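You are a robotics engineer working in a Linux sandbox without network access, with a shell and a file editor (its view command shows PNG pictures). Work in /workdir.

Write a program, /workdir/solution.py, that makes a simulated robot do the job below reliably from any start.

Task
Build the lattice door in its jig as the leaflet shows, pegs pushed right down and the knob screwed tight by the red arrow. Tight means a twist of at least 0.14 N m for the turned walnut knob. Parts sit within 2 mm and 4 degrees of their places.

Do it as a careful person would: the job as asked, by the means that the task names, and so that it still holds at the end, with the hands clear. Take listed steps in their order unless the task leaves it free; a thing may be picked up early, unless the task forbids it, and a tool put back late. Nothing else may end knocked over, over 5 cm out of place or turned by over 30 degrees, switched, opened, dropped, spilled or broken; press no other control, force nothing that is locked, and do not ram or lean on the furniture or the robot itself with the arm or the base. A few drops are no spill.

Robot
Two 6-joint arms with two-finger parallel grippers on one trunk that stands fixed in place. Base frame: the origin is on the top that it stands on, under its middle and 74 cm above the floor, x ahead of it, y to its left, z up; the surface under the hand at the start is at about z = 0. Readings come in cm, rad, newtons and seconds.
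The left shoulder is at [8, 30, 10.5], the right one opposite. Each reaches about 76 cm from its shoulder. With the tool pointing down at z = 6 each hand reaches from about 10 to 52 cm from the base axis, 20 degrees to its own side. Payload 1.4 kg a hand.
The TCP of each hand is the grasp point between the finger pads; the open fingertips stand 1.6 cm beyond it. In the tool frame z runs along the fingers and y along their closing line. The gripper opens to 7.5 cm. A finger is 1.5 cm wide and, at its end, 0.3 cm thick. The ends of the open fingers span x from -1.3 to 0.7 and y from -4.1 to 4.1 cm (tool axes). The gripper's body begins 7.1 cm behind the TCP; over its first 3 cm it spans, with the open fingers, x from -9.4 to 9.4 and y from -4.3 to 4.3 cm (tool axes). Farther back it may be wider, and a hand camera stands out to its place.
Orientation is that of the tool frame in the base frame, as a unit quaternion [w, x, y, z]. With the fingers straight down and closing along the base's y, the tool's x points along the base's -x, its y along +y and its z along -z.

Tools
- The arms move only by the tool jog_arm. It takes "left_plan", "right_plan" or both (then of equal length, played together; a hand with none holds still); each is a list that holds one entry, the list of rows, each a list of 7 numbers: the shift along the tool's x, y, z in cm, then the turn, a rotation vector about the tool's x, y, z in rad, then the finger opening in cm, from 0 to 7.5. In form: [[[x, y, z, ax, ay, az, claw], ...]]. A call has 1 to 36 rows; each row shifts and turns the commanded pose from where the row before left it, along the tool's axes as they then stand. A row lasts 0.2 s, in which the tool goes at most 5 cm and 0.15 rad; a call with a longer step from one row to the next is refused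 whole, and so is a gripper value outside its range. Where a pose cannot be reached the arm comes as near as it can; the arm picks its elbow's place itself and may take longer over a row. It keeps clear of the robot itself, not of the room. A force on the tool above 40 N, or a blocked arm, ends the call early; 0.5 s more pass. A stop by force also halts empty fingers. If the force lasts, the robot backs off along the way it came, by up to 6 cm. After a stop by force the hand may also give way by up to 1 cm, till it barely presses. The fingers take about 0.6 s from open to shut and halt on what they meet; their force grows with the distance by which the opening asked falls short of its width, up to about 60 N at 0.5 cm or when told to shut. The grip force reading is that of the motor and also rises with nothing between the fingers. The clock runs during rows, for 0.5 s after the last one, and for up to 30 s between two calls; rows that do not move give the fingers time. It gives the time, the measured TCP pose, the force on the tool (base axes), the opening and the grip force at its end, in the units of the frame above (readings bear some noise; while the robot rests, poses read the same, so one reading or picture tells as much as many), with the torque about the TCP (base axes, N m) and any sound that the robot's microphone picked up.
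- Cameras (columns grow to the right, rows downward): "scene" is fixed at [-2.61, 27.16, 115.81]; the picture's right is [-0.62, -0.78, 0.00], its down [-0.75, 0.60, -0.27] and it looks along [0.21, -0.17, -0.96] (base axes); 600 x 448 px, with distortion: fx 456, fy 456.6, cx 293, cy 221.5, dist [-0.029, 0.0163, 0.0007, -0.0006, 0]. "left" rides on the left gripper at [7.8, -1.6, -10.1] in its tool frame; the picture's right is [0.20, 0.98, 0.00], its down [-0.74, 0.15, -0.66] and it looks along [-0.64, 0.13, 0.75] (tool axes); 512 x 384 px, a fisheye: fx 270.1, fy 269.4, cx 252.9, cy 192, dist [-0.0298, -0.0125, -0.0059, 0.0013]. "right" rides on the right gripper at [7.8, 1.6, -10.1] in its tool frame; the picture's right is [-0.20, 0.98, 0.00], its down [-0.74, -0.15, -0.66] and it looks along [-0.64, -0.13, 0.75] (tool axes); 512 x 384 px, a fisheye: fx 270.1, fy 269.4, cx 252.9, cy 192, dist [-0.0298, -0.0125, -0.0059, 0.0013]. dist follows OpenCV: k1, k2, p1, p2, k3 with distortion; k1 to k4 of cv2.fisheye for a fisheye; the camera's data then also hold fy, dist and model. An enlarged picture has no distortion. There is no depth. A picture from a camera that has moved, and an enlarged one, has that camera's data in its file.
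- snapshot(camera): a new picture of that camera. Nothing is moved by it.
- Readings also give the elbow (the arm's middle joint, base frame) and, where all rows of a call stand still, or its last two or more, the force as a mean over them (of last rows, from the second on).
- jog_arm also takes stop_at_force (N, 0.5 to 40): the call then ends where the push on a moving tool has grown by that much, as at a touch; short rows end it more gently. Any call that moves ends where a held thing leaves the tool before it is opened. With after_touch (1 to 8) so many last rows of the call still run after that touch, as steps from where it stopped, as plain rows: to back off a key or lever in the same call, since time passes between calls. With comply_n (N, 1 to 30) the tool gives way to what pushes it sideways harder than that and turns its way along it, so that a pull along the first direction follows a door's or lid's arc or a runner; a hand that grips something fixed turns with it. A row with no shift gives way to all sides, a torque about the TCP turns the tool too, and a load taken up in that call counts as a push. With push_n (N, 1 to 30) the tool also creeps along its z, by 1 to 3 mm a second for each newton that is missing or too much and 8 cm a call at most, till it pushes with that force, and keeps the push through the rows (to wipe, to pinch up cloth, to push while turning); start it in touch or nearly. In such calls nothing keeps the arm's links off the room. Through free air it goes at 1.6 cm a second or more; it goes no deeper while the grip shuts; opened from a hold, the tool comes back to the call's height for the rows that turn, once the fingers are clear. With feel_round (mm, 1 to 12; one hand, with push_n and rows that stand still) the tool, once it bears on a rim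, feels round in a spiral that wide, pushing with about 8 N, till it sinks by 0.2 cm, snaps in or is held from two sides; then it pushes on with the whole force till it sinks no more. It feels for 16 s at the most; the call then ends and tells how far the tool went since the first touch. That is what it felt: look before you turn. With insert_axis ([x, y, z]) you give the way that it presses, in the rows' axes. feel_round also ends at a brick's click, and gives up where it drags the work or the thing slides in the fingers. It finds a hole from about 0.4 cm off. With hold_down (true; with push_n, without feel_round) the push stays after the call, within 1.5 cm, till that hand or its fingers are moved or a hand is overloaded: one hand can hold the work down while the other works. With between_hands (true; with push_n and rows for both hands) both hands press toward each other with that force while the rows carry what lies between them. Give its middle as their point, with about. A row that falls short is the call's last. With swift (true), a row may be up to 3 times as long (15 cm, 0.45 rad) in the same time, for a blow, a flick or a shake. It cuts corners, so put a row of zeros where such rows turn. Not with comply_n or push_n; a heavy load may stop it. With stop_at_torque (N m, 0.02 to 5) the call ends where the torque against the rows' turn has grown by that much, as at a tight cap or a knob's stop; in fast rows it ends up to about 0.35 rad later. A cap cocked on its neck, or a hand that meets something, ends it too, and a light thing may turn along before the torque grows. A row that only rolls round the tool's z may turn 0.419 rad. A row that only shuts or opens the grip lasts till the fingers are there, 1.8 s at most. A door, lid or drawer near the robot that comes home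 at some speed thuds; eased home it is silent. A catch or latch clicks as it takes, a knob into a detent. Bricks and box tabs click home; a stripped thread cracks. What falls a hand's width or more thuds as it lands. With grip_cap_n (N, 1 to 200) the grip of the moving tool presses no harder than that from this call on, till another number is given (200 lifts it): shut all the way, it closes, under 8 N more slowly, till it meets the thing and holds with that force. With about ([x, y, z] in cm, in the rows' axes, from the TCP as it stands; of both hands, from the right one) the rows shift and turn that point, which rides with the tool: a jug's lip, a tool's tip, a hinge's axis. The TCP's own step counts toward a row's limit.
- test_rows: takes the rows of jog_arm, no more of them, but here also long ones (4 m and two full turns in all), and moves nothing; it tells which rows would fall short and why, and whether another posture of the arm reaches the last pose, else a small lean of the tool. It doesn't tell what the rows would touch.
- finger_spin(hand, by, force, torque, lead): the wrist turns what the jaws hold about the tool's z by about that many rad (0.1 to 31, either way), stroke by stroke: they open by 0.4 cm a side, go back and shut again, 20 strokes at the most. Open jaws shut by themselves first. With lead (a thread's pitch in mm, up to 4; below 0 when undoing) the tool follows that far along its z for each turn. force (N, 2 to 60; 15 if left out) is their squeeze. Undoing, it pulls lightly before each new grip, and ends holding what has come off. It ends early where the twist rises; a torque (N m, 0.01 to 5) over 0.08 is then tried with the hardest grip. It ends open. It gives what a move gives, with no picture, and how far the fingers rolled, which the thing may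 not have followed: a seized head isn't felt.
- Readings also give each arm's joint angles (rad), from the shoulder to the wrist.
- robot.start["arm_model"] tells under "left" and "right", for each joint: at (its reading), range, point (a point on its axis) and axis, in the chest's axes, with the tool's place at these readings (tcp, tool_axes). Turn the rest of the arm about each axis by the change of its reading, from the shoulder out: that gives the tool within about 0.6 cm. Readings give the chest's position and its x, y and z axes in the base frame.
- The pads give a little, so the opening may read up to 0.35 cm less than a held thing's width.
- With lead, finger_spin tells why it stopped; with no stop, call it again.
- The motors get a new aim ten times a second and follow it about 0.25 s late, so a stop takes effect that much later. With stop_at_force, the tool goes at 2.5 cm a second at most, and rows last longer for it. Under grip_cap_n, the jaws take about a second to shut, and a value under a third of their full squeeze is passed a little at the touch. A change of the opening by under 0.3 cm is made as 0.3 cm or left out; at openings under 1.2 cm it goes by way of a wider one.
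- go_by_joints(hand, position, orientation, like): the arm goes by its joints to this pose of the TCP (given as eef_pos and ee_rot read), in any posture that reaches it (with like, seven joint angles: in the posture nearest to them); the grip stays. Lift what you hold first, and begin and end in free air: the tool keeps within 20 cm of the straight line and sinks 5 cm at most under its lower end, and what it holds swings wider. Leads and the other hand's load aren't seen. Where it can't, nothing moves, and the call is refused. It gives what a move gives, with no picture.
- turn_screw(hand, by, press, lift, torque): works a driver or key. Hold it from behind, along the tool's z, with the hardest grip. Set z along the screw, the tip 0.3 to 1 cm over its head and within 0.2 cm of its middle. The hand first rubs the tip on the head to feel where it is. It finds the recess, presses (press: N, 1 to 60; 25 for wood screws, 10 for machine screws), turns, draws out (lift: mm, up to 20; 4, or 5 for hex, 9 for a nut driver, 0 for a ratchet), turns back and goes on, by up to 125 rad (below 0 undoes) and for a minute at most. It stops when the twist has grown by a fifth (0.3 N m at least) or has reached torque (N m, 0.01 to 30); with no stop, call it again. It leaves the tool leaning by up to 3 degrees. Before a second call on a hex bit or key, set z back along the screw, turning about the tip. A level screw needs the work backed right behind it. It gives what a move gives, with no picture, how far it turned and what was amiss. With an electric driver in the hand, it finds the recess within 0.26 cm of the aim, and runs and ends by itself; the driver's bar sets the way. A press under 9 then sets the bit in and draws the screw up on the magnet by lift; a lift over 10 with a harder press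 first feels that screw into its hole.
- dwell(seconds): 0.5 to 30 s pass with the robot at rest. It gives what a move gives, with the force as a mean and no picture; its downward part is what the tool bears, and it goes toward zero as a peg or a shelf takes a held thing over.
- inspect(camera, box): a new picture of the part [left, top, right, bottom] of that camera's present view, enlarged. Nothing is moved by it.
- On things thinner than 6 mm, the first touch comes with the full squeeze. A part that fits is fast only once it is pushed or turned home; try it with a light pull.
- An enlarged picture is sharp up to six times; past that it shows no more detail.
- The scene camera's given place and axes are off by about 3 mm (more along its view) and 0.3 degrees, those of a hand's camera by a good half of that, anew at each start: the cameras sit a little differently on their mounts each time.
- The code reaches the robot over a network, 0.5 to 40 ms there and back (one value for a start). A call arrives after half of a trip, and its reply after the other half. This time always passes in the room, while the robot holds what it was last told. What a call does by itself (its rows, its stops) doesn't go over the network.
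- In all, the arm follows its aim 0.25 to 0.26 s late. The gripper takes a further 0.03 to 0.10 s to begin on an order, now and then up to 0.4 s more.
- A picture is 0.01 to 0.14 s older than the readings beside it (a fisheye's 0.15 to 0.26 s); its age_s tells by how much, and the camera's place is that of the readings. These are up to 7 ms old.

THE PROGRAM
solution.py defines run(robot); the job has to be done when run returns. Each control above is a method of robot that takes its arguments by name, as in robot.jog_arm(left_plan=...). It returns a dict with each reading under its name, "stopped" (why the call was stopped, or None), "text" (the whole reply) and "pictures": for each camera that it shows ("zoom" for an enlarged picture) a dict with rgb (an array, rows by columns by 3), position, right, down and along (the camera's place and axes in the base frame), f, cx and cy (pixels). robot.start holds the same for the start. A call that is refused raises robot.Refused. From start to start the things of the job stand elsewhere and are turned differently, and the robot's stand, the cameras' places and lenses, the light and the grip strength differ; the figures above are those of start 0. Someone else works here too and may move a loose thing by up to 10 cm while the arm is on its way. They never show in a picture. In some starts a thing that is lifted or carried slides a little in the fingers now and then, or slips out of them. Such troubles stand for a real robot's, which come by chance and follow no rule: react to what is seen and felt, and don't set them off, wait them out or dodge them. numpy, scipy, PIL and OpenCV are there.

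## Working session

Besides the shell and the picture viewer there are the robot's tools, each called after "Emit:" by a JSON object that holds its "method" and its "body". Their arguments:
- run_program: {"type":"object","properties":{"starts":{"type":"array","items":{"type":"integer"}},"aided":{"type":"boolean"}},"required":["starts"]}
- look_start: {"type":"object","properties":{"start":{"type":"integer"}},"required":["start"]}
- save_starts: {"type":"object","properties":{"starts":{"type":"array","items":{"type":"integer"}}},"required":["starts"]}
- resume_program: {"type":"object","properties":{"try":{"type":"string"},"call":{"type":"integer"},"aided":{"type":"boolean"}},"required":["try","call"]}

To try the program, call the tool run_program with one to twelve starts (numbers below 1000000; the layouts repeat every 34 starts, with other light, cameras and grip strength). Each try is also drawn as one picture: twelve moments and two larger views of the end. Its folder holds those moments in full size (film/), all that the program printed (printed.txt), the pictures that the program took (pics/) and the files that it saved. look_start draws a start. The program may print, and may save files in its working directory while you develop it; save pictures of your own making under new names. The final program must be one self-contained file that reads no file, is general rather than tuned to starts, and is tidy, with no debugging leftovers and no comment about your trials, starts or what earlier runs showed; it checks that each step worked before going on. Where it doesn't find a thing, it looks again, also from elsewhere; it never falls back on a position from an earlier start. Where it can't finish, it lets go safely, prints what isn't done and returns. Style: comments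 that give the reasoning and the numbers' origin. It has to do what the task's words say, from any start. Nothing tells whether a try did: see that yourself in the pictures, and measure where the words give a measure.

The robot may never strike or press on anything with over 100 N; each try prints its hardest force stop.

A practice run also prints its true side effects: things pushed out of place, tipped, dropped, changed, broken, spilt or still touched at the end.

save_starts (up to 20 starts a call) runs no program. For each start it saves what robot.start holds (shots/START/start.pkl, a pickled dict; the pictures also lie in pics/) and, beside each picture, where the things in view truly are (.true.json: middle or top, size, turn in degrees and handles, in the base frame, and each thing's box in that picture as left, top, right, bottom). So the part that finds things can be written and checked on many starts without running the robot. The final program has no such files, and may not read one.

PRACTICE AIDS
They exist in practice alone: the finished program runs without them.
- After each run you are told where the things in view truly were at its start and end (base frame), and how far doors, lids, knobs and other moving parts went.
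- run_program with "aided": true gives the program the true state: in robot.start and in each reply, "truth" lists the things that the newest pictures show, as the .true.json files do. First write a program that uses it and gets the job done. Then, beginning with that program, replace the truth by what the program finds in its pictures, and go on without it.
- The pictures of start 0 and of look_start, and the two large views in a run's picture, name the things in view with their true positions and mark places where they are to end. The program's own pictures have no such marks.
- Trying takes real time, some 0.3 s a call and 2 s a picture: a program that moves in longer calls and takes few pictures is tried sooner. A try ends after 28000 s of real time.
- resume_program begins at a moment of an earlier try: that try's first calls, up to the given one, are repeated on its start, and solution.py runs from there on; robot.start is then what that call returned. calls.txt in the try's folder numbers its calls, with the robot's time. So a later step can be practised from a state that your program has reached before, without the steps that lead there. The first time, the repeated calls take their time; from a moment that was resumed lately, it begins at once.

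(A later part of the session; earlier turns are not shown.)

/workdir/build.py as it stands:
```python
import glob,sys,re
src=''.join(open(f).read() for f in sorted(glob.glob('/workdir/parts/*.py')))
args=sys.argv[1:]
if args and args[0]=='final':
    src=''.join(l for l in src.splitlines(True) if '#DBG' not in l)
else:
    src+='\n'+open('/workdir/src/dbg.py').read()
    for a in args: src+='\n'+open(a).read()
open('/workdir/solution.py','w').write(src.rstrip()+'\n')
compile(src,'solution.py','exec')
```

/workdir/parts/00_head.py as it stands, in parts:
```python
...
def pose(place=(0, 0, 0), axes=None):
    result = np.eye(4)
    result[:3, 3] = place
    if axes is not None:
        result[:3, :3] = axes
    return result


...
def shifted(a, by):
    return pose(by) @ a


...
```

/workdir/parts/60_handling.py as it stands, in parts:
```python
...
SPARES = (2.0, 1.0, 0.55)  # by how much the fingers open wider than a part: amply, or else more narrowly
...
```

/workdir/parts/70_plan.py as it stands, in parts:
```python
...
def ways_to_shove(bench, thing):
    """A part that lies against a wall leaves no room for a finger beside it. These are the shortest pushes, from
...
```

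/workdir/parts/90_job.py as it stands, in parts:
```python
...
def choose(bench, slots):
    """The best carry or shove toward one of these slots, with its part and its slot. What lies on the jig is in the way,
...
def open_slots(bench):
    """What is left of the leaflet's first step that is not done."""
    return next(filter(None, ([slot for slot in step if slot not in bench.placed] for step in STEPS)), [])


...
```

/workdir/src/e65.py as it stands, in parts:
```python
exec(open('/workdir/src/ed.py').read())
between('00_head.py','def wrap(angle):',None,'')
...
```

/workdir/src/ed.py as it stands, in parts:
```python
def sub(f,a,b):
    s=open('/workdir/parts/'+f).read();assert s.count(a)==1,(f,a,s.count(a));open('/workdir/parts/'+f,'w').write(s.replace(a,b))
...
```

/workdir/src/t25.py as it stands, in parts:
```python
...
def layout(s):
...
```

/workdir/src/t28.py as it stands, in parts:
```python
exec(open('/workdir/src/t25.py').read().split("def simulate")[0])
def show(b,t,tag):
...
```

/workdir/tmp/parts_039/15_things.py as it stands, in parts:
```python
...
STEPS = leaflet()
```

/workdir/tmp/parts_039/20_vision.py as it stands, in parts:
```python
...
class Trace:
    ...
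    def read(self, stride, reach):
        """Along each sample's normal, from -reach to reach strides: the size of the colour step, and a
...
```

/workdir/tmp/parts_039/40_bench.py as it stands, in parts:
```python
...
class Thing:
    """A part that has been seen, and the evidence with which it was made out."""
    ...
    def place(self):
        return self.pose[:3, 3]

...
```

```bash
cd /workdir && cat parts/90_job.py src/dbg.py src/t25.py
```

```text
# ------------------------------------------------------------------------------------------------- the job

PATIENCE = 5400  # seconds; the 17 parts take about two minutes each


def on_jig(bench, thing):
    places = apply(inv(bench.jig) @ thing.pose, thing.kind.spheres[:, :3])
    return np.any(np.all(np.abs(places[:, :2]) < (STOP_X, STOP_Y), axis=1))


def choose(bench, slots):
    """The best carry or shove toward one of these slots, with its part and its slot. What lies on the jig is in the way,
    so it goes first."""
    kind, first = slots[0].kind, bench.setbacks // 3 % len(slots)
    strays = [thing for thing in bench.loose if on_jig(bench, thing)]
    for thing in (thing for thing in strays if thing.kind is not kind):
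        carry = by_way_of_mat(bench, thing, thing.kind.rest_of(thing.pose), ways_to_take(bench, thing, thing.pose), any_way(bench, thing.kind), 4)
        if carry:
            return carry, thing, None
    things = [thing for thing in bench.loose if thing.kind is kind]
    for some in [[thing] for thing in things if thing in strays and len(things) > 1] + [things]:
        takes = {thing: ways_to_take(bench, thing, thing.pose) for thing in some}
        least = min((carry.cost for carries in takes.values() for carry in carries), default=math.inf)
        shoves = [(way, thing) for thing in some * (least > 5.5) for way in ways_to_shove(bench, thing) if way.cost < least]
        if shoves:
            return *min(shoves, key=lambda pair: pair[0].cost), None
        for effort, slot in itertools.product((1, 4), slots[first:] + slots[:first]):
            best = plan(bench, takes, slot, effort)
            if best:
                return *best, slot
    bench.loose = [thing for thing in bench.loose if thing.kind.material != kind.material]
    for arm in bench.arms:
        arm.refusals.clear()
    survey(bench)
    raise Trouble(f"no {kind.name} was to be had")


def advance(bench, slots):
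    """Bring a part one carry nearer to one of these slots, or screw the knob home if it stands on its stud."""
    for thing in bench.loose:
        if thing.kind is slots[0].kind is KNOB and gap(thing.pose, slot_pose(bench, slots[0]))[0] < 1.1 and thing.pose[2, 2] > 0.95:
            return screw_home(bench, slots[0], thing)
    way, thing, slot = choose(bench, slots)
    if isinstance(way, Shove):
        log("SHOVE", thing.kind.name, way.arm.name, "cost %.1f" % way.cost, face(thing), thing.place, (thing.pose @ way.tools)[:, :3, 3].round(1).tolist())  #DBG
        return shove(bench, way.arm, thing, *way.tools)
    _, arm, grip, spare, target, relay = way
    log("CARRY", thing.kind.name, arm.name, "cost %.1f" % _, face(thing), thing.place, None if target is None else target[:3, 3], "RELAY" * bool(relay), "spare", spare, "resort" * all(grip is not g for g in thing.kind.grips), "cant" * bool(grip.after))  #DBG
    take(bench, arm, thing, grip, spare)
    grip = grip.after or grip
    if relay:
        hand_over(bench, arm, grip, *relay)
        arm, grip = bench.other(arm), relay[1]
    if target is None:
        insert(bench, arm, slot, grip)
    else:
        set_down(bench, arm, grip, target)


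def places_aside(bench, arm):
    """Grips and poses with which the held part can go down on the mat, as near to upright as its hold allows."""
    thing, room = Thing(arm.load, arm.tool @ arm.hold), bench.room(arm, parked=True)
    for rest in sorted(thing.kind.rests, key=thing.kind.turns_left):
        grip = Grip(0, inv(rest) @ pose(0.4 * Z) @ rest @ inv(arm.hold), arm.width)  # the tips may stick out below it
        for where in itertools.islice(free_places(bench, thing, rest, [arm], 2), 400 * suits(thing.kind, rest, grip)):
            if stance(arm, room, thing.kind, where, grip, SPARES[0]) is not None:
                yield grip, where


def put_aside(bench, arm, tries):
    """Put the held part down, to be looked at and taken anew: on the mat, or if that fails, right where it is."""
    choices = list(itertools.islice(places_aside(bench, arm), 1 + 5 * tries)) if tries < 3 else []
    if choices:
        set_down(bench, arm, *choices[-1])
        bench.hints.append(bench.loose.pop().place)
    else:
        spheres = carried(arm.tool @ arm.hold, arm.load.spheres)
        drop = (spheres[:, 2] - spheres[:, 3] - bench.room(arm).heights(spheres[:, :3])).min()
        bench.hints.append(arm.tool[:3, 3])
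        arm.move(shifted(arm.tool, -max(drop, 0) * Z), 0.5)
        let_go(arm, SPARES[1])


def clear_hands(bench, tries):
    """After trouble: draw both hands out, the empty one first, and put down what is held."""
    for arm in sorted(bench.arms, key=lambda arm: bool(arm.load)):
        arm.took(arm.robot.dwell(seconds=0.5))
        if arm.load and arm.width < 0.15:
            bench.hints.append(arm.tool[:3, 3])
            arm.load = arm.hold = None
        if not arm.load and arm.opening == 0:
            arm.play(opening=arm.width + SPARES[1], rest=2)
        if arm.tool[2, 3] < 8 or gap(arm.tool, bench.other(arm).tool)[0] < 6 and not arm.load:
            arm.rise(HOVER + 1)
    for arm in bench.arms:
        if arm.load:
            put_aside(bench, arm, tries)


def persist(bench, action, *arguments, tries=4):
    """Do something, and after any trouble, be it a refused call or sums that a bad picture has thrown out, clear
    the hands and do it anew."""
    failures = 0  # to clear the hands
    for attempt in range(tries):
        try:
            if attempt:
                failures += 1
                clear_hands(bench, failures - 1)
                failures = 0
            return action(bench, *arguments)
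        except Exception:
            log("TROUBLE", sys.exc_info()[1], *(["BUG", __import__("traceback").format_exc()] if sys.exc_info()[0] is not Trouble else []))  #DBG
            bench.setbacks += 1
            if attempt == tries - 1:
                raise


def open_slots(bench):
    """What is left of the leaflet's first step that is not done."""
    return next(filter(None, ([slot for slot in step if slot not in bench.placed] for step in STEPS)), [])


def fit_one(bench):
    """Fill one more slot. A part may need a few carries, to be turned over or brought nearer."""
    for _ in range(10):
        VIEWS.clear()  #DBG
        if max(arm.reply["time_s"] for arm in bench.arms) > PATIENCE:
            raise Trouble("it all takes far too long")
        while bench.hints:
            look_round(bench, bench.hints.pop())
        slots = open_slots(bench)
        if slots:
            advance(bench, slots)
        if not slots or slots != open_slots(bench):
            return
    raise Trouble(f"the {slots[0].kind.name} does not get to its place")


def build(bench):
    """Work through the leaflet: 17 parts, and a few more rounds for any that come out again."""
    for _ in range(24):
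        if not open_slots(bench):
            return
        if open_slots(bench) in STEPS: checkpoint(bench, open_slots(bench)[0].kind.name)  #DBG
        bench.setbacks = 0
        persist(bench, fit_one, tries=20)
    raise Trouble("parts come out again and again")


def withdraw(bench):
    clear_hands(bench, 0)
    for arm in bench.arms:
        bench.park(arm)


def run(robot):
    robot = Counted(robot)  #DBG
    bench = Bench(robot)
    try:
        first = persist(bench, find_jig, tries=2)
        for arm in (first, bench.other(first)):
            persist(bench, set_up, arm)
        while bench.surveys < 3 and any(lacking(bench).values()):
            persist(bench, survey)
        save("scan.pkl", views=[pack(v) for v in VIEWS], scan=bench.scan, jig=bench.jig, tray=bench.tray, leaflet=bench.leaflet)  #DBG
        build(bench)
        print("The door is built.")
    except Exception as trouble:
        left = collections.Counter(slot.kind.name for step in STEPS for slot in step if slot not in bench.placed)
        print(f"Stopped, as {trouble}. Not fitted:", ", ".join(f"{count} x {name}" for name, count in left.items()))
    try:
        persist(bench, withdraw, tries=6)
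    except Exception as trouble:
        print(f"The arms are not parked, as {trouble}.")
import pickle, time
from PIL import Image
np.set_printoptions(precision=3,suppress=True,linewidth=200)
def draw(view,traces=(),k=1,gain=1.3):
    im=cv2.resize(np.clip(view.rgb*float(gain),0,255).astype(np.uint8),None,fx=k,fy=k,interpolation=cv2.INTER_CUBIC)
    for t in traces:
        if t.view is not view: continue
        ag=getattr(t,'agreed',np.ones(len(t.pixels)))
        for p,a in zip(t.pixels,ag):
            cv2.circle(im,tuple(int(round(x)) for x in ((p+.5)*k-.5)*16),16,(0,255,0) if a>.3 else (255,255,0) if a>.1 else (255,0,0),-1,cv2.LINE_AA,4)
    return im
_n=[0]
def dump(tag,view,*fits):
    if tag in NODUMP: return
    _n[0]+=1
    Image.fromarray(draw(view,[t for f in fits if f for t in f.traces])).save('d%04d_%s.jpg'%(_n[0],tag),quality=88)
def deg(six): return np.r_[six[:3],np.degrees(six[3:])]

VIEWS=[]
def keep_view(arm,view):
    view.arm=arm.name;view.number=len(VIEWS);view.q=arm.q;view.width=arm.width;VIEWS.append(view)
def pack(v):
    return dict(rgb=v.rgb,f=v.f,cx=v.centre[0],cy=v.centre[1],camera=v.camera,pal=(v.palette.offset,v.palette.gain,v.palette.doubt),balls=v.balls,
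      blockers=[(1 if s is FINGERS[1] else -1 if s is FINGERS[-1] else 0,w,m) for s,w,m in v.blockers if s in (FINGERS[1],FINGERS[-1],PALM)],arm=v.arm,q=v.q,width=v.width,seed=tuple(getattr(v,'seed',())))
def unpack(d):
    p=Palette();p.offset,p.gain,p.doubt=d['pal']
    v=View(d,d['camera'],p,[(FINGERS[k] if k else PALM,w,m) for k,w,m in d['blockers']]);v.balls=d['balls'];v.arm=d['arm'];v.q=d['q'];v.width=d['width'];v.seed=d.get('seed');return v
def save(name,**k): pickle.dump(k,open(name,'wb'))
_log=[None]
def log(*a):
    if _log[0] is None: _log[0]=open('log.txt','w');_log.append(time.time())
    print('%4d'%(time.time()-_log[1]),*a,file=_log[0],flush=True)

class Counted:
    def __init__(s,robot,n=0,limit=3600): watchdog(limit);s.r=robot;s.n=n;s.start=robot.start;s.Refused=robot.Refused
    def __getattr__(s,k):
        f=getattr(s.r,k)
        def g(**a):
            s.n+=1;return f(**a)
        return g
def _ids(robot):
    o={'robot':robot,'Bench':Bench,'Arm':Arm,'Thing':Thing,'Palette':Palette}
    for i,k in enumerate(KINDS): o['k%d'%i]=k
    for i,k in enumerate(s for st in STEPS for s in st): o['s%d'%i]=k
    return o
def checkpoint(bench,tag):
    robot=bench.arms[0].robot;ids={id(v):k for k,v in _ids(robot).items()}
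    class P(pickle.Pickler):
        def persistent_id(s,o): return ids.get(id(o))
    for a in bench.arms: a.reply={k:v for k,v in a.reply.items() if k!='pictures'}
    with open('cp_%d.pkl'%robot.n,'wb') as f: P(f).dump(bench)
    log('CHECKPOINT',robot.n,tag)
def restore(robot,path):
    ids=_ids(robot)
    class U(pickle.Unpickler):
        def persistent_load(s,k): return ids[k]
    if robot is not None: robot.n=int(path.split('_')[-1][:-4])
    return U(open(path,'rb')).load()
def face(t):
    up=t.pose[2,:3];k=np.abs(up).argmax();return ('+' if up[k]>0 else '-')+'xyz'[k]
def inventory(bench):
    log([sum(t.kind is k for t in bench.loose) for k in KINDS],' '.join('%s%s(%.0f,%.0f,%.1f)'%(t.kind.name[:3],face(t),*t.place) for t in bench.loose))
NODUMP=('align','spot','mount','side')
import signal, threading, os, sys
def watchdog(seconds):
    def boom(*a): raise SystemExit('watchdog')
    try: signal.signal(signal.SIGALRM,boom);signal.alarm(seconds)
    except ValueError: pass
    t=threading.Timer(seconds+20,lambda:os._exit(3));t.daemon=True;t.start()
exec(open('/workdir/src/stub.py').read())
S.log=lambda *a:None
NAME={'studded cherry stile':STUDDED,'plain cherry stile':PLAIN,'cherry door rail':RAIL,'long lattice bar':LONG,'short lattice bar':SHORT,'pointed walnut brace':BRACE,'walnut peg':PEG}
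L=pickle.load(open('tmp/layouts.pkl','rb'))
def layout(s):
    b=blank(L[s]['y0']);b.jig=pose((34.1,L[s]['y0'],0));b.tray=b.jig@pose((-.6,-31.6,0));b.leaflet=(b.jig@pose((23,2,0),rot(0.52*Y))@pose((7.7,0,15)),(8,22,16))
    for a in b.arms: a.play([forward(a.base,b.home(a))[0]])
    g=Room(b.fixtures(False))
    for t in L[s]['things']:
        k=NAME[t['name']];c=np.array(t['centre'])-.4*Z*(k is STUDDED);yaw=math.radians(t['yaw']);q=round(t['tilt']/90)
        if k is PEG: w=pose(c,rot(yaw*Z)@rot(q*math.pi/2*Y))
        else: w=rest_on(g,c,yaw,k,turned(q*math.pi/2*X));w[2,3]=c[2]
        b.loose.append(Thing(k,w));b.loose[-1].t=t
    return b
def simulate(b,s):
    out=[]
    for step in STEPS:
        for slot in step:
            for n in range(4):
                th=[t for t in b.loose if t.kind is slot.kind];o=()
                if not th: break
                t0=time.time()
                for e in (1,4):
                    o=plan(b,th,slot,e)
                    if o: break
                if not o:
                    out.append('\n    NONE %s %s'%(slot.kind.name,[(np.round(t.place,1).tolist(),round(math.degrees(heading(axis_frame(t.kind,t.pose)[:3,0]))),face(t),len(ways_to_take(b,t))) for t in th]));b.loose.remove(th[0]);break
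                c,t=o
                out.append('%s%s%.1f%s%s%s'%(slot.kind.name[0],c.arm.name[0].upper(),c.cost,'' if c.target is None else 'H' if c.relay else '>','!'*(e>1),'n'*SPARES.index(c.spare)+('' if any(c.grip is g for g in t.kind.grips) else '[%s %.0f,%.0f]'%('cant' if c.grip.after else 'end',*t.place[:2])))+('(%ds)'%(time.time()-t0) if time.time()-t0>5 else ''))
                if c.target is None: b.loose.remove(t);break
                t.pose=c.target
            b.placed[slot]=Thing(slot.kind,b.jig@slot.pose)
    print(s,'y%d'%b.jig[1,3],' '.join(o for o in out if not re.fullmatch(r'.[LR][012]\.\d>?',o)),flush=True)
import re
if __name__=='__main__':
    for s in map(int,sys.argv[1:]): simulate(layout(s),s)
```

```bash
cd /workdir && cat src/stub.py && cat > src/t25b.py <<'EOF'
src=open('/workdir/src/t25.py').read()
exec(src[:src.index('def simulate')])
import re
def _survey(b): pass
S.survey=_survey
def simulate(b,s):
    out=[]
    for step in STEPS:
        for _ in step:
            slots=open_slots(b)
            if not any(t.kind is slots[0].kind for t in b.loose):
                b.placed[slots[0]]=Thing(slots[0].kind,b.jig@slots[0].pose);continue
            for n in range(5):
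                t0=time.time();keep=list(b.loose)
                try: c,t,slot=choose(b,slots)
                except Trouble as e:
                    out.append('\n   NONE %s'%e);b.loose=keep;b.loose.remove([t for t in b.loose if t.kind is slots[0].kind][0]);slot=slots[0];break
                dt='(%ds)'%(time.time()-t0) if time.time()-t0>5 else ''
                if isinstance(c,Shove):
                    d=(t.pose@c.tools[2])[:3,3]-(t.pose@c.tools[1])[:3,3];L_=np.linalg.norm(d)
                    t.pose=shifted(t.pose,d/L_*(L_-2.8));out.append('SHOVE[%s %.1f %.0f]%s'%(t.kind.name,c.cost,L_,dt));continue
                out.append('%s%s%.1f%s%s%s'%(t.kind.name[0],c.arm.name[0].upper(),c.cost,'' if c.target is None else 'H' if c.relay else '>','','n'*SPARES.index(c.spare)+('' if any(c.grip is g for g in t.kind.grips) else '[%s %.0f,%.0f]'%('cant' if c.grip.after else 'end',*t.place[:2])))+dt)
                if c.target is None: b.loose.remove(t);break
                t.pose=c.target
            b.placed[slot]=Thing(slot.kind,b.jig@slot.pose)
    print(s,'y%d'%b.jig[1,3],' '.join(o for o in out if not re.fullmatch(r'.[LR][012]\.\d>?',o)),flush=True)
for s in map(int,sys.argv[1:]): simulate(layout(s),s)
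EOF
python3 build.py && nproc && (for g in "32 15" "22 24" "31 5" "9 29"; do timeout 400 python3 src/t25b.py $g & done; wait)
```

```text
import sys,pickle,time,json,glob
sys.path.insert(0,'/workdir')
import solution as S
from solution import *
S.log=lambda *a:None
class Rb:
    Refused=KeyError
    def test_rows(s,**k): return dict(text='every row is in reach')
    def __init__(s,n): s.start=pickle.load(open(f'/workdir/shots/{n}/start.pkl','rb'))
def play(self,aims=(),opening=None,rest=1,**k):
    if opening is not None: self.opening=opening
    self.width=self.opening if not self.load else self.width
    aims=list(aims)
    if aims: self.aim=aims[-1];self.note(self.aim)
Arm.play=play
def blank(y0,n=0):
    b=Bench(Rb(n));b.jig=pose((34,y0,0));b.tray=pose((33,y0-30,0))
    b.leaflet=(pose((60,y0+5,0),rot(0.52*Y))@pose((7.7,0,15)),(8,22,16))
    for a in b.arms: a.errors[:]=0;a.play([forward(a.base,b.home(a))[0]])
    return b
2Traceback (most recent call last):
  File "/workdir/src/t25b.py", line 27, in <module>
    for s in map(int,sys.argv[1:]): simulate(layout(s),s)
                                    ~~~~~~~~^^^^^^^^^^^^^
  File "/workdir/src/t25b.py", line 15, in simulate
    try: c,t,slot=choose(b,slots)
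                  ~~~~~~^^^^^^^^^
  File "/workdir/solution.py", line 2603, in choose
    shoves = [(way, thing) for thing in some * (least > 5.5) for way in ways_to_shove(bench, thing) if way.cost < least]
                                        ~~~~~^~~~~~~~~~~~~~~
TypeError: can't multiply sequence by non-int of type 'numpy.bool'
Traceback (most recent call last):
  File "/workdir/src/t25b.py", line 27, in <module>
    for s in map(int,sys.argv[1:]): simulate(layout(s),s)
                                    ~~~~~~~~^^^^^^^^^^^^^
  File "/workdir/src/t25b.py", line 15, in simulate
    try: c,t,slot=choose(b,slots)
                  ~~~~~~^^^^^^^^^
  File "/workdir/solution.py", line 2603, in choose
    shoves = [(way, thing) for thing in some * (least > 5.5) for way in ways_to_shove(bench, thing) if way.cost < least]
                                        ~~~~~^~~~~~~~~~~~~~~
TypeError: can't multiply sequence by non-int of type 'numpy.bool'
Traceback (most recent call last):
  File "/workdir/src/t25b.py", line 27, in <module>
    for s in map(int,sys.argv[1:]): simulate(layout(s),s)
                                    ~~~~~~~~^^^^^^^^^^^^^
  File "/workdir/src/t25b.py", line 15, in simulate
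    try: c,t,slot=choose(b,slots)
                  ~~~~~~^^^^^^^^^
  File "/workdir/solution.py", line 2603, in choose
    shoves = [(way, thing) for thing in some * (least > 5.5) for way in ways_to_shove(bench, thing) if way.cost < least]
                                        ~~~~~^~~~~~~~~~~~~~~
TypeError: can't multiply sequence by non-int of type 'numpy.bool'
Traceback (most recent call last):
  File "/workdir/src/t25b.py", line 27, in <module>
    for s in map(int,sys.argv[1:]): simulate(layout(s),s)
                                    ~~~~~~~~^^^^^^^^^^^^^
  File "/workdir/src/t25b.py", line 15, in simulate
    try: c,t,slot=choose(b,slots)
                  ~~~~~~^^^^^^^^^
  File "/workdir/solution.py", line 2603, in choose
    shoves = [(way, thing) for thing in some * (least > 5.5) for way in ways_to_shove(bench, thing) if way.cost < least]
                                        ~~~~~^~~~~~~~~~~~~~~
TypeError: can't multiply sequence by non-int of type 'numpy.bool'
```

```bash
cd /workdir && cat parts/80_fitting.py parts/85_knob.py
```

```text
# ------------------------------------------------------------------------------------------------- fitting

# The play of the joints is less than the arms' stick and slip, so each part is led in by touch, as by hand. It
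# comes down with one end raised (lift), leaning (roll) and set back (along, across), till its lowest corner is
# below the height at which it has to fit between others (entry) by sink. It slides till that corner meets the
# walls, is laid level and righted along them, and then goes down. The frame has walls on one side only; a stile
# could wander 0.3 cm from them, so it is held against them (bias, in N) till it is let go.
Lead = collections.namedtuple("Lead", "entry sink lift roll along across sides bias", defaults=(0,))
STILE_LEAD = Lead(0.54, 0.54, 0.9, 0, 0.3, 0.1, (-1,), 2)
BAR_LEAD = Lead(1.2, 0.17, 0.5, 0.35, 0.14, 0.22, (1, -1))
LEADS = {STUDDED: STILE_LEAD, PLAIN: STILE_LEAD, RAIL: Lead(0.8, 0.8, 1.15, 0, 0.3, 0.14, (1,)),
         PEG: Lead(1.6, 0.15, 0, 0.3, 0, 0.3, (1, -1)), LONG: BAR_LEAD, SHORT: BAR_LEAD,
         BRACE: Lead(1.2, 0.4, 0.7, 0, 0.35, 0, (1,)), KNOB: Lead(0.8, 0, 0, 0, 0, 0, (1,))}


def door(bench):
    return [(JIG, bench.jig)] + [(thing.kind.shape, thing.pose) for thing in bench.placed.values()]


def refit(bench, views, slots, doubt=0.05):
    """Fit parts of the door anew, within its plane. One that is in full view and does not show has come out."""
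    for slot in list(slots):
        thing = bench.placed[slot]
        others = [(JIG, bench.jig, -0.03)] + [(t.kind.shape, t.pose, -0.01) for t in bench.placed.values() if t is not thing]
        fit = match(views, [(thing.kind.shape, thing.pose)], thing.pose,
                    [doubt, doubt, 1e-3, 1e-4, 1e-4, 1e-4 if thing.kind.round else doubt / thing.kind.half[0]], others)
        if fit.score < 0.17 and fit.support > 150:
            del bench.placed[slot]
            raise Trouble(f"the {thing.kind.name} has come out again")
        if fit.score > 0.12:
            thing.pose = fit.motion @ thing.pose
        if slot is list(bench.placed)[-1] or fit.score < 0.3 or gap(fit.motion, np.eye(4))[1] > 0.003: log("  refit %s %.2f %d" % (thing.kind.name, fit.score, fit.support), 10 * deg(untwist(inv(bench.jig @ slot.pose) @ thing.pose))[[0, 1, 5]] * [1, 1, 0.1], fit.covariance is not None and 10 * np.sqrt(np.diag(fit.covariance))[:2])  #DBG


def review(bench, arm, slot, where, turn=0.0):
    """Look at the newest part from aslant (from a side that is turned by turn) and from above, and learn how the
    door's parts now lie. Returns the part's pose, if it shows, and the views from above."""
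    kind, corners = slot.kind, apply(bench.jig, [(a * 11, b * 13.5, BOARD) for a, b in CORNERS])
    points = carried(where, kind.spheres)[:, :3]
    points, newest = np.vstack([points + 2.5 * way for way in (X, Y, -X, -Y)]), [(kind.shape, where, 0.3)]
    slants = [where[:3, :3] @ rot(turn * Z) @ rot(slant * X) @ Z for slant in (-0.7, 0.7)]
    choices = [c for distance in (19, 25, 32) for side in slants for c in bench.vantages(arm, points, distance, side)[:4]]
    aslant = [bench.view(arm, points)] if bench.go_to_one(arm, choices) else []
    if aslant and not arm.locate(aslant + [bench.view(arm)], door(bench), newest):
        aslant = []
    if not any(bench.go_to_one(arm, bench.vantages(arm, corners, distance + 3 * abs(turn))) for distance in (25, 30, 35)):
        return None, []
    views = [bench.view(arm, np.vstack([corner, blend(pose(corner), bench.jig, 1.08)[:3, 3] + BOARD * Z,
                                        (corner + corners) / 2])) for corner in corners]
    if not arm.locate(views, [(JIG, bench.jig)], bench.bodies(0.1)[1:] + newest):
        return None, []
    refit(bench, views, bench.placed)
    tilt = 0.1 / max(kind.half[0], 2.5)
    fit = match(aslant + views, [(kind.shape, where)], where, [0.08, 0.08, 0.2, 0.03, tilt, tilt / 2], bench.bodies(-0.02))
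    ends = apply(where, np.outer((-1, 1), kind.half * X))  #DBG
    log("  review %.2f %d" % (fit.score, fit.support), len(aslant), np.round(10 * (apply(fit.motion, ends) - ends), 1).tolist())  #DBG
    for view in aslant: dump("review", view, fit)  #DBG
    return (fit.motion @ where if fit.sound else None), views


def confirm(bench, arm, slot):
    """Book the newest part as home if one of three reviews finds it there: its ends within 0.19 cm of their places
    and no more than 0.15 cm too high. Otherwise it counts as loose again."""
    kind, ends, seen = slot.kind, np.outer((-1, 1), slot.kind.half * X), None
    for turn in (0, 0.8, -0.8):
        where = slot_pose(bench, slot)
        found, views = review(bench, arm, slot, where, turn)
        if found is not None:
            seen, misses = found, apply(found, ends) - apply(where, ends)
            if np.abs(misses[:, :2]).max() < 0.19 and misses[:, 2].max() < 0.15:
                bench.placed[slot] = Thing(kind, where)
                return refit(bench, views, [slot])
    if seen is not None:
        bench.loose.append(Thing(kind, seen))
    raise Trouble(f"the {kind.name} is not home")


def watch(bench, arm, where, leaning):
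    """A hand's camera hardly sees how high the ends of a part in its own fingers are. So the other hand goes
    to look on from the side, clear of the part's way: from here, by a leaning pose, to its place."""
    other, kind = bench.other(arm), arm.load
    postures = (arm.reach(part @ inv(arm.hold), -1) for part in (shifted(where, 5 * Z), leaning, where))
    here, lean, home = (arm.spheres(arm.q if q is None else q) for q in postures)
    points = apply(where, np.outer((-1, -0.7, 0, 0.7, 1), kind.half * X) + Z)
    abeam, choices = (arm.tool if kind.round else where)[:3, 1], []  # the fingers' closing line
    for distance in (22, 28, 35, 42):
        for tool, q in bench.vantages(other, points, distance + 0.4 * kind.half[0]):
            eye = apply(tool, other.mount[:3, 3])
            sight = unit(eye - points[2])
            hidden = shaded(eye, points, np.vstack([home[home[:, 3] > 1.5], other.trunk(q)])).mean()
            if abs(sight @ abeam) > 0.3 and sight[2] > 0.45 and hidden < 0.5:
                cost = distance / 25 - 3 * min(abs(sight @ abeam), 0.65) - sight[2] + 3 * hidden + framing(other, tool, points)
                choices.append((cost, tool, q))
    choices.sort(key=lambda choice: choice[0])
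    return bench.go_to_one(other, [choice[1:] for choice in choices], np.vstack([here, lean, home]))


def side_view(bench, arm, kind, where):
    """The watching hand's view of a part over the door, with that hand's place put right by the door."""
    points = carried(where, kind.spheres)[:, :3]
    view = bench.view(arm, np.vstack([points + 3.5 * way for way in (X, Y, -X, -Y)]))
    before = arm.tool  #DBG
    fit = arm.locate([view, bench.view(arm, apply(bench.jig, JIG.rows[:, :3]))], door(bench), [(kind.shape, where, 0.15)])
    log("  side", fit and "%.2f %d" % (fit.score, fit.support), (arm.tool - before)[:3, 3], "eye", unit(view.camera[:3, 3] - where[:3, 3]) @ where[:3, :3])  #DBG
    dump("side", view, fit)  #DBG
    return [view] if fit else []


def align(bench, arm, watched):
    """Over the door, learn where the hand truly is and how the part sits in it."""
    kind = arm.load
    views = close_ups(bench, arm, kind, arm.tool @ arm.hold)
    held, before = [(kind.shape, arm.tool @ arm.hold, 0.1)], arm.tool
    fit = arm.locate(views + [bench.view(arm)], door(bench), held)
    log("  align", fit and "%.2f %d" % (fit.score, fit.support), (arm.tool - before)[:3, 3], fit and deg(np.sqrt(np.diag(fit.covariance))))  #DBG
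    dump("align", views[0], fit)  #DBG
    beside = side_view(bench, bench.other(arm), kind, arm.tool @ arm.hold) if watched else []
    if beside:
        measure_hold(bench, arm, beside, [2, 0.3, 2, 0.3, 1.5, 0.3])
    return fit is not None and measure_hold(bench, arm, views + beside, [0.5, 1, 0.3, 1, 0.1, 1])


class Guide:
    """Moves a held part about its place. Its state tells how the leading corner is shifted (along, across, height)
    and the part turned about it (lift, roll, swerve), and how hard it pushes (forth, aside, down) and where
    (spot: 1 at the leading end, -1 at the other). Forth and aside are toward the walls."""

    def __init__(self, arm, where, end, side):
        self.arm, self.where, self.signs, kind = arm, where, np.array([end, side, 1]), arm.load
        self.corner = kind.half * [0 if kind.round else end, side * (kind is not BRACE), -1]
        self.length = 2 * kind.half[0]
        self.state = dict.fromkeys("along across height lift roll swerve forth aside down spot".split(), 0.0)

    def tool(self, along, across, height, lift, roll, swerve, **_):
        end, side, _ = self.signs
        axes = rot(-end * side * swerve / self.length * Z) @ rot(end * lift / self.length * Y) @ rot(-side * roll * X)
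        return self.where @ pose(self.corner + self.signs * (along, across, height), axes) @ pose(-self.corner) @ inv(self.arm.hold)

    def push(self, forth, aside, down, spot, **_):
        return apply(self.arm.hold, self.corner * [spot, 1, 1]), self.where[:3, :3] @ (self.signs * (forth, aside, -down))

    def steer(self, **changes):
        self.state.update(changes)
        self.arm.steer(self.tool(**self.state))

    def go(self, *legs):
        """Each leg is a number of rows and the changes that are made evenly over them."""
        states = []
        for rows, changes in legs:
            states += [{key: value + k / rows * (changes.get(key, value) - value) for key, value in self.state.items()}
                       for k in range(1, rows + 1)]
            self.state = states[-1]
        self.arm.glide([self.tool(**state) for state in states], [self.push(**state) for state in states])
        self.tell()  #DBG

    def tell(self, tag=""):  #DBG
        now = inv(self.where) @ self.arm.tool @ self.arm.hold  #DBG
        log("   %-5s" % tag, np.round(10 * (apply(now, self.corner) - self.corner) * self.signs, 1), "far", np.round(10 * (apply(now, self.corner * [-1, 1, 1]) - self.corner * [-1, 1, 1]) * self.signs, 1)[1:], "roll %.1f" % np.degrees(rotvec(now[:3, :3])[0]))  #DBG

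    def offset(self):
        """How far the part's middle is from home, along and across."""
        return ((inv(self.where) @ self.arm.tool @ self.arm.hold)[:3, 3] * self.signs)[:2]

    def height(self, ends=None):
        """How far the higher end, or the highest of these points, is from home."""
        ends = np.outer((1, -1), self.corner * X) if ends is None else ends
        return (apply(inv(self.where) @ self.arm.tool @ self.arm.hold, ends) - ends)[:, 2].max()


def lead_in(bench, guide, lead, watched):
    """One try at bringing a part home. Wood slides on wood at about half the force that presses it."""
    arm, kind = guide.arm, guide.arm.load
    guide.steer(height=lead.entry + 1.5)
    align(bench, arm, watched)
    guide.steer(along=-lead.along, across=-lead.across, lift=lead.lift, roll=lead.roll, spot=1, height=lead.entry + 1.2,
                swerve=-0.25 * lead.across * bool(lead.lift))
    guide.steer(height=lead.entry + 0.7)
    align(bench, arm, False)
    guide.steer(height=lead.entry + 0.3)
    guide.tell("above")  #DBG
    guide.go((3, dict(height=lead.entry - lead.sink)), (2, dict(down=1.2 * (kind is not BRACE))))
    for down in (2.2, 3.2, 4.2):  # the friction in the joints may keep the corner from sinking
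        if guide.height(guide.corner[None]) > lead.entry - 0.04:
            guide.go((2, dict(down=down)))
    if lead.lift:
        # On its slope, a leaning corner runs to the wall by itself; the far end must not follow it over the rim.
        beside = dict(across=-0.04, swerve=-lead.across) if lead.roll else {}
        guide.go((6, dict(along=0, forth=2.8 if lead.roll else 2, **beside)))
        guide.go((5, dict(lift=0, spot=0, down=2, forth=1.5)))
    if lead.across:
        guide.go((5, dict(across=0, swerve=0, aside=1.5 if lead.roll else 3, forth=0.7 * guide.state["forth"])))
    else:
        guide.go((1, dict(spot=-1, down=1.5)), (3, dict(swerve=0.15)), (6, dict(swerve=-0.15)), (3, dict(swerve=0, spot=0)))
    if lead.roll:
        guide.go((8, dict(roll=0, down=2.5, forth=0.5 * guide.state["forth"], aside=1)))
    guide.go((2, dict(forth=0, aside=lead.bias, down=3)), (3, dict(height=min(guide.state["height"], max(guide.height() - 0.3, 0)))))
    for k in range(8):
        if guide.height() < 0.45 or not lead.roll:
            align(bench, arm, watched)
            guide.tell("seen")  #DBG
        height = guide.height()
        if np.linalg.norm(guide.offset()) > 0.5:
            return False
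        if height < (0.5 if kind is PEG else 0.15) or height > lead.entry - 0.25 and k > (0 if lead.roll else 1):
            break
        # Rock it all round, and the most toward its place.
        pushes = np.clip(-15 * guide.offset(), -3, 3) + (2 + 0.5 * k) * np.array([(-1, 0), (0, -1), (1, 0), (0, 1)])
        guide.go((1, dict(height=max(height - 0.2, 0))), *[(3, dict(forth=a, aside=b)) for a, b in (*pushes, (0, lead.bias))])
    # A peg that has entered is never pulled out again, as the rail may come along; it is tamped down afterward.
    return guide.height() < (1.1 if kind is PEG else 0.15 if watched else 0.3)


def press_in(bench, arm, where, lead, side, watched):
    """Lead a part in, from either end in turn, and press it home."""
    for attempt in range(4):
        guide = Guide(arm, where, (1, -1)[attempt % 2], side)
        log("  attempt", attempt, guide.signs, deg(arm.lag))  #DBG
        if lead_in(bench, guide, lead, watched):
            guide.go((3, dict(height=0, down=5)), (2, {}), (3, dict(down=0.5)))
            return
        guide.go((2, dict(forth=0, aside=0, down=0)), (5, dict(height=lead.entry + 1.5)))
        if watched and "other arm" in arm.reply["text"]:
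            bench.park(bench.other(arm))
            watched = False
    raise Trouble(f"the {arm.load.name} does not go in")


def tamp(arm, where):
    """Push a peg right down with the shut fingertips, which may have met the rail while they held it."""
    axes = arm.tool[:3, :3]
    heights = TIP_CORNERS @ axes[2]
    tip = TIP_CORNERS[heights < heights.min() + 0.1].mean(axis=0)
    home = pose(where[:3, 3] + PEG.half[2] * Z - axes @ tip, axes)
    arm.play(opening=0)
    for height in (2.2, 1.5):
        arm.steer(shifted(home, height * Z))
    ramp = [(1.1, 0), (0.7, 0), (0.3, 0), (0, 0), (0, 4), (0, 8), (0, 12), (0, 12), (0, 12), (0, 6)]  # cm and N
    arm.glide([shifted(home, height * Z) for height, _ in ramp], [(tip, -force * Z) for _, force in ramp])
    log("  tamp", 10 * (arm.tool - home)[:3, 3])  #DBG
    arm.rise(HOVER)


def insert(bench, arm, slot, grip):
    kind, where, lead = slot.kind, slot_pose(bench, slot), LEADS[slot.kind]
    carry_over(bench, arm, grip, where)
    if kind.round:
        arm.hold = arm.hold @ turned(heading(arm.hold[1, :3]) * Z - math.pi / 2 * Z)
        where = where @ turned(heading((inv(where) @ arm.tool @ arm.hold)[:3, 0]) * Z)
    leaning = {side: where @ pose((lead.entry + 1) * Z) @ turned(-side * lead.roll * X) for side in lead.sides}
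    side = max(leaning, key=lambda s: slack(arm.reach(leaning[s] @ inv(arm.hold), -1)))
    watched = watch(bench, arm, where, leaning[side])
    log("  watched", watched)  #DBG
    if kind is KNOB:
        return start_thread(bench, arm, where, watched)
    press_in(bench, arm, where, lead, side, watched)
    bench.hints.append(where[:3, 3])
    let_go(arm, SPARES[1])
    if kind is PEG:
        tamp(arm, where)
    confirm(bench, arm, slot)
    bench.hints.pop()


# ------------------------------------------------------------------------------------------------ the knob

# The knob is turned by the wrist, stroke by stroke. The pads slip on it at about 0.01 N m for each newton of grip,
# so a gentle grip cannot harm a thread that binds, and a firm one gives twice the 0.14 N m that is asked.
GENTLE, FIRM = 10, 26
TIGHT = 0.22  # the twist that has to be felt beyond that of the free knob, well clear of the reading's noise
STARTED = 0.6  # how far the knob has to go down once its thread meets the stud's; a turn is 0.1 cm


def sweep(bench, arm, knob, where, hold):
    """The angles, in steps of 0.1 rad, between which the hand can be turned clockwise about the knob's axis."""
    room = bench.room(arm, knob)

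    def free(angle):
        q = arm.reach(where @ turned(angle * Z) @ inv(hold), 0.15)
        return q is not None and room.clearance(arm.spheres(q, 5, False)) > 0.2 and arm.allowed(q)

    return [max(itertools.takewhile(free, way * 0.1 * np.arange(40)), key=abs, default=0.0) for way in (1, -1)]


def turn_about(arm, where, hold, angles, down=0.0):
    """Turn the hand about the knob's axis from one angle to another, pressing down. Returns the twist then felt."""
    angles = np.linspace(*angles, 1 + math.ceil(abs(angles[1] - angles[0]) / 0.13))
    arm.glide([where @ turned(angle * Z) @ inv(hold) for angle in angles], [(hold[:3, 3], -down * Z)] * len(angles))
    return arm.reply[arm.name + "_ft_torque"][2]


def start_thread(bench, arm, where, watched):
    """Set the knob on its stud, where it sinks 0.2 cm below the stud's top, and give it a first turn. From then
    on it must not be lifted, as the door would come along."""
    entry = LEADS[KNOB].entry
    for attempt in range(6):
        guide = Guide(arm, where, 1, 1)
        for height in (1.2, 0.4):
            guide.steer(height=entry + height)
            align(bench, arm, watched)
        guide.state.update(height=entry + 0.25)
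        arm.settle(guide.tool(**guide.state), 0.04, 6)
        guide.tell("above")  #DBG
        pushes = (1 + 0.4 * attempt) * np.array([(1, 0), (0, 1), (-1, 0), (0, -1), (0, 0)])
        guide.go((3, dict(height=STARTED)), (2, dict(down=2.5)), *[(2, dict(forth=a, aside=b)) for a, b in pushes])
        align(bench, arm, watched)
        guide.tell("seen")  #DBG
        if guide.height() < (entry + STARTED) / 2 and np.linalg.norm(guide.offset()) < 0.2:
            break
        guide.go((2, dict(down=0)), (4, dict(height=entry + 1.2)))
    else:
        raise Trouble("the knob does not go on its stud")
    bench.park(bench.other(arm))
    knob, hold, arm.load, arm.hold = Thing(KNOB, shifted(where, STARTED * Z)), arm.hold, None, None
    bench.loose.append(knob)
    arm.play(grip_cap_n=GENTLE)
    turn_about(arm, knob.pose, hold, (0, sweep(bench, arm, knob, knob.pose, hold)[1]), 2.5)
    let_go(arm, SPARES[0])


def knob_height(bench, arm, where, height):
    """Learn where the hand is, and measure how high the knob stands over its place, if it shows there."""
    where = shifted(where, height * Z)
    views = close_ups(bench, arm, KNOB, where) + [bench.view(arm)]
    before = arm.tool  #DBG
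    arm.locate(views, door(bench), [(KNOB.shape, where, 0.2)])
    fit = match(views[:1], [(KNOB.shape, where)], where, [0.04, 0.04, 0.15, 0.003, 0.003, 1e-4], bench.bodies(-0.02))
    log("  knob %.2f %d" % (fit.score, fit.support), (fit.motion @ where - where)[:3, 3] + height * Z, "arm", (arm.tool - before)[:3, 3])  #DBG
    dump("knob", views[0], fit)  #DBG
    return height + (fit.motion @ where - where)[2, 3] if fit.sound else None


def screw_home(bench, slot, knob):
    """Run the knob down its stud with a gentle grip, and once it is seen to be down, turn it with a firm one till
    the twist has been felt three times. The twist swings as the pads slip, so it is read every 0.25 rad."""
    where, ways = slot_pose(bench, slot), ways_to_fit(bench, slot, knob)
    if not ways:
        raise Trouble("there is no room to turn the knob")
    _, arm, grip, *_ = ways[bench.setbacks // 2 % len(ways)]
    bench.park(bench.other(arm))
    hold = inv(stance(arm, bench.room(arm, knob, parked=True), KNOB, where, grip, SPARES[1])) @ where
    first, last = sweep(bench, arm, knob, where, hold)
    log("  sweep", arm.name, first, last)  #DBG
    bench.travel(arm, shifted(where @ turned(first * Z) @ inv(hold), HOVER * Z), 5)
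    bench.loose.remove(knob)
    bench.hints.append(knob.place)
    height, free, felt, firm = np.clip(knob.place[2] - where[2, 3], 0, STARTED), [], 0, FIRM
    for _ in range(round(90 / max(first - last, 1))):  # over twice the turns that it takes
        height = knob_height(bench, arm, where, height)
        if height is None:
            raise Trouble("the knob is not on its stud")
        here = shifted(where, max(height, 0) * Z)
        arm.steer(here @ turned(first * Z) @ inv(hold))
        arm.settle(here @ turned(first * Z) @ inv(hold), 0.06, 3)
        arm.play(opening=0, grip_cap_n=GENTLE if height > 0.1 else firm)
        if abs(arm.width - 2 * KNOB.half[0] + 0.1) > 0.3:
            raise Trouble("the fingers did not get the knob")
        if height > 0.1:
            free.append(turn_about(arm, here, hold, (first, last), 2))
            log("  free", free[-1], arm.width, arm.reply[arm.name + "_finger_force"])  #DBG
        else:
            angles = np.linspace(first, last, 1 + math.ceil((first - last) / 0.25))
            twists = (turn_about(arm, here, hold, pair, 1) - np.median(free or 0.05) for pair in zip(angles, angles[1:]))
            twists = (log("  twist %.2f" % t, arm.reply[arm.name + "_finger_force"]) or t for t in twists)  #DBG
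            felt += len(list(itertools.islice((twist for twist in twists if twist > TIGHT), 3 - felt)))
            firm += 6 * (height < 0.04)
        arm.play(opening=5)
        if felt == 3:
            arm.rise(HOVER)
            confirm(bench, arm, slot)
            return bench.hints.pop()
        turn_about(arm, here, hold, (last, first))
    raise Trouble("the knob does not come tight")
```

```bash
cd /workdir && python3 - <<'EOF'
exec(open('/workdir/src/ed.py').read())
sub('90_job.py','''        shoves = [(way, thing) for thing in some * (least > 5.5) for way in ways_to_shove(bench, thing) if way.cost < least]
        if shoves:
            return *min(shoves, key=lambda pair: pair[0].cost), None
''','''        shoves = [(way, thing, None) for thing in some if least > 5.5 for way in ways_to_shove(bench, thing)]
        if any(way.cost < least for way, _, _ in shoves):
            return min(shoves, key=lambda option: option[0].cost)
''')
EOF
python3 build.py && (for g in "32 15 31 5" "22 24 9 29"; do timeout 500 python3 src/t25b.py $g & done; wait)
```

```text
22 y22 pR2.9>n pR5.6>n lL3.6H sR3.4>[cant 63,-19]
32 y17 SHOVE[brace 4.4 12](6s)
24 y22 lL1.7n sL2.3n
15 y22 bR3.5H
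9 y-17 pR3.8>nn bR3.4>[end 58,-65]
31 y22 sL1.3n
5 y22 sL1.1n bL2.8>[end 33,6] bR2.7H
29 y2 sL2.3>n rL3.1> 
   NONE no rail was to be had bR0.3(7s) bR2.1>(6s) bL0.3(7s) bR4.9Hn(6s) bR0.3(5s) 
   NONE no brace was to be had
```

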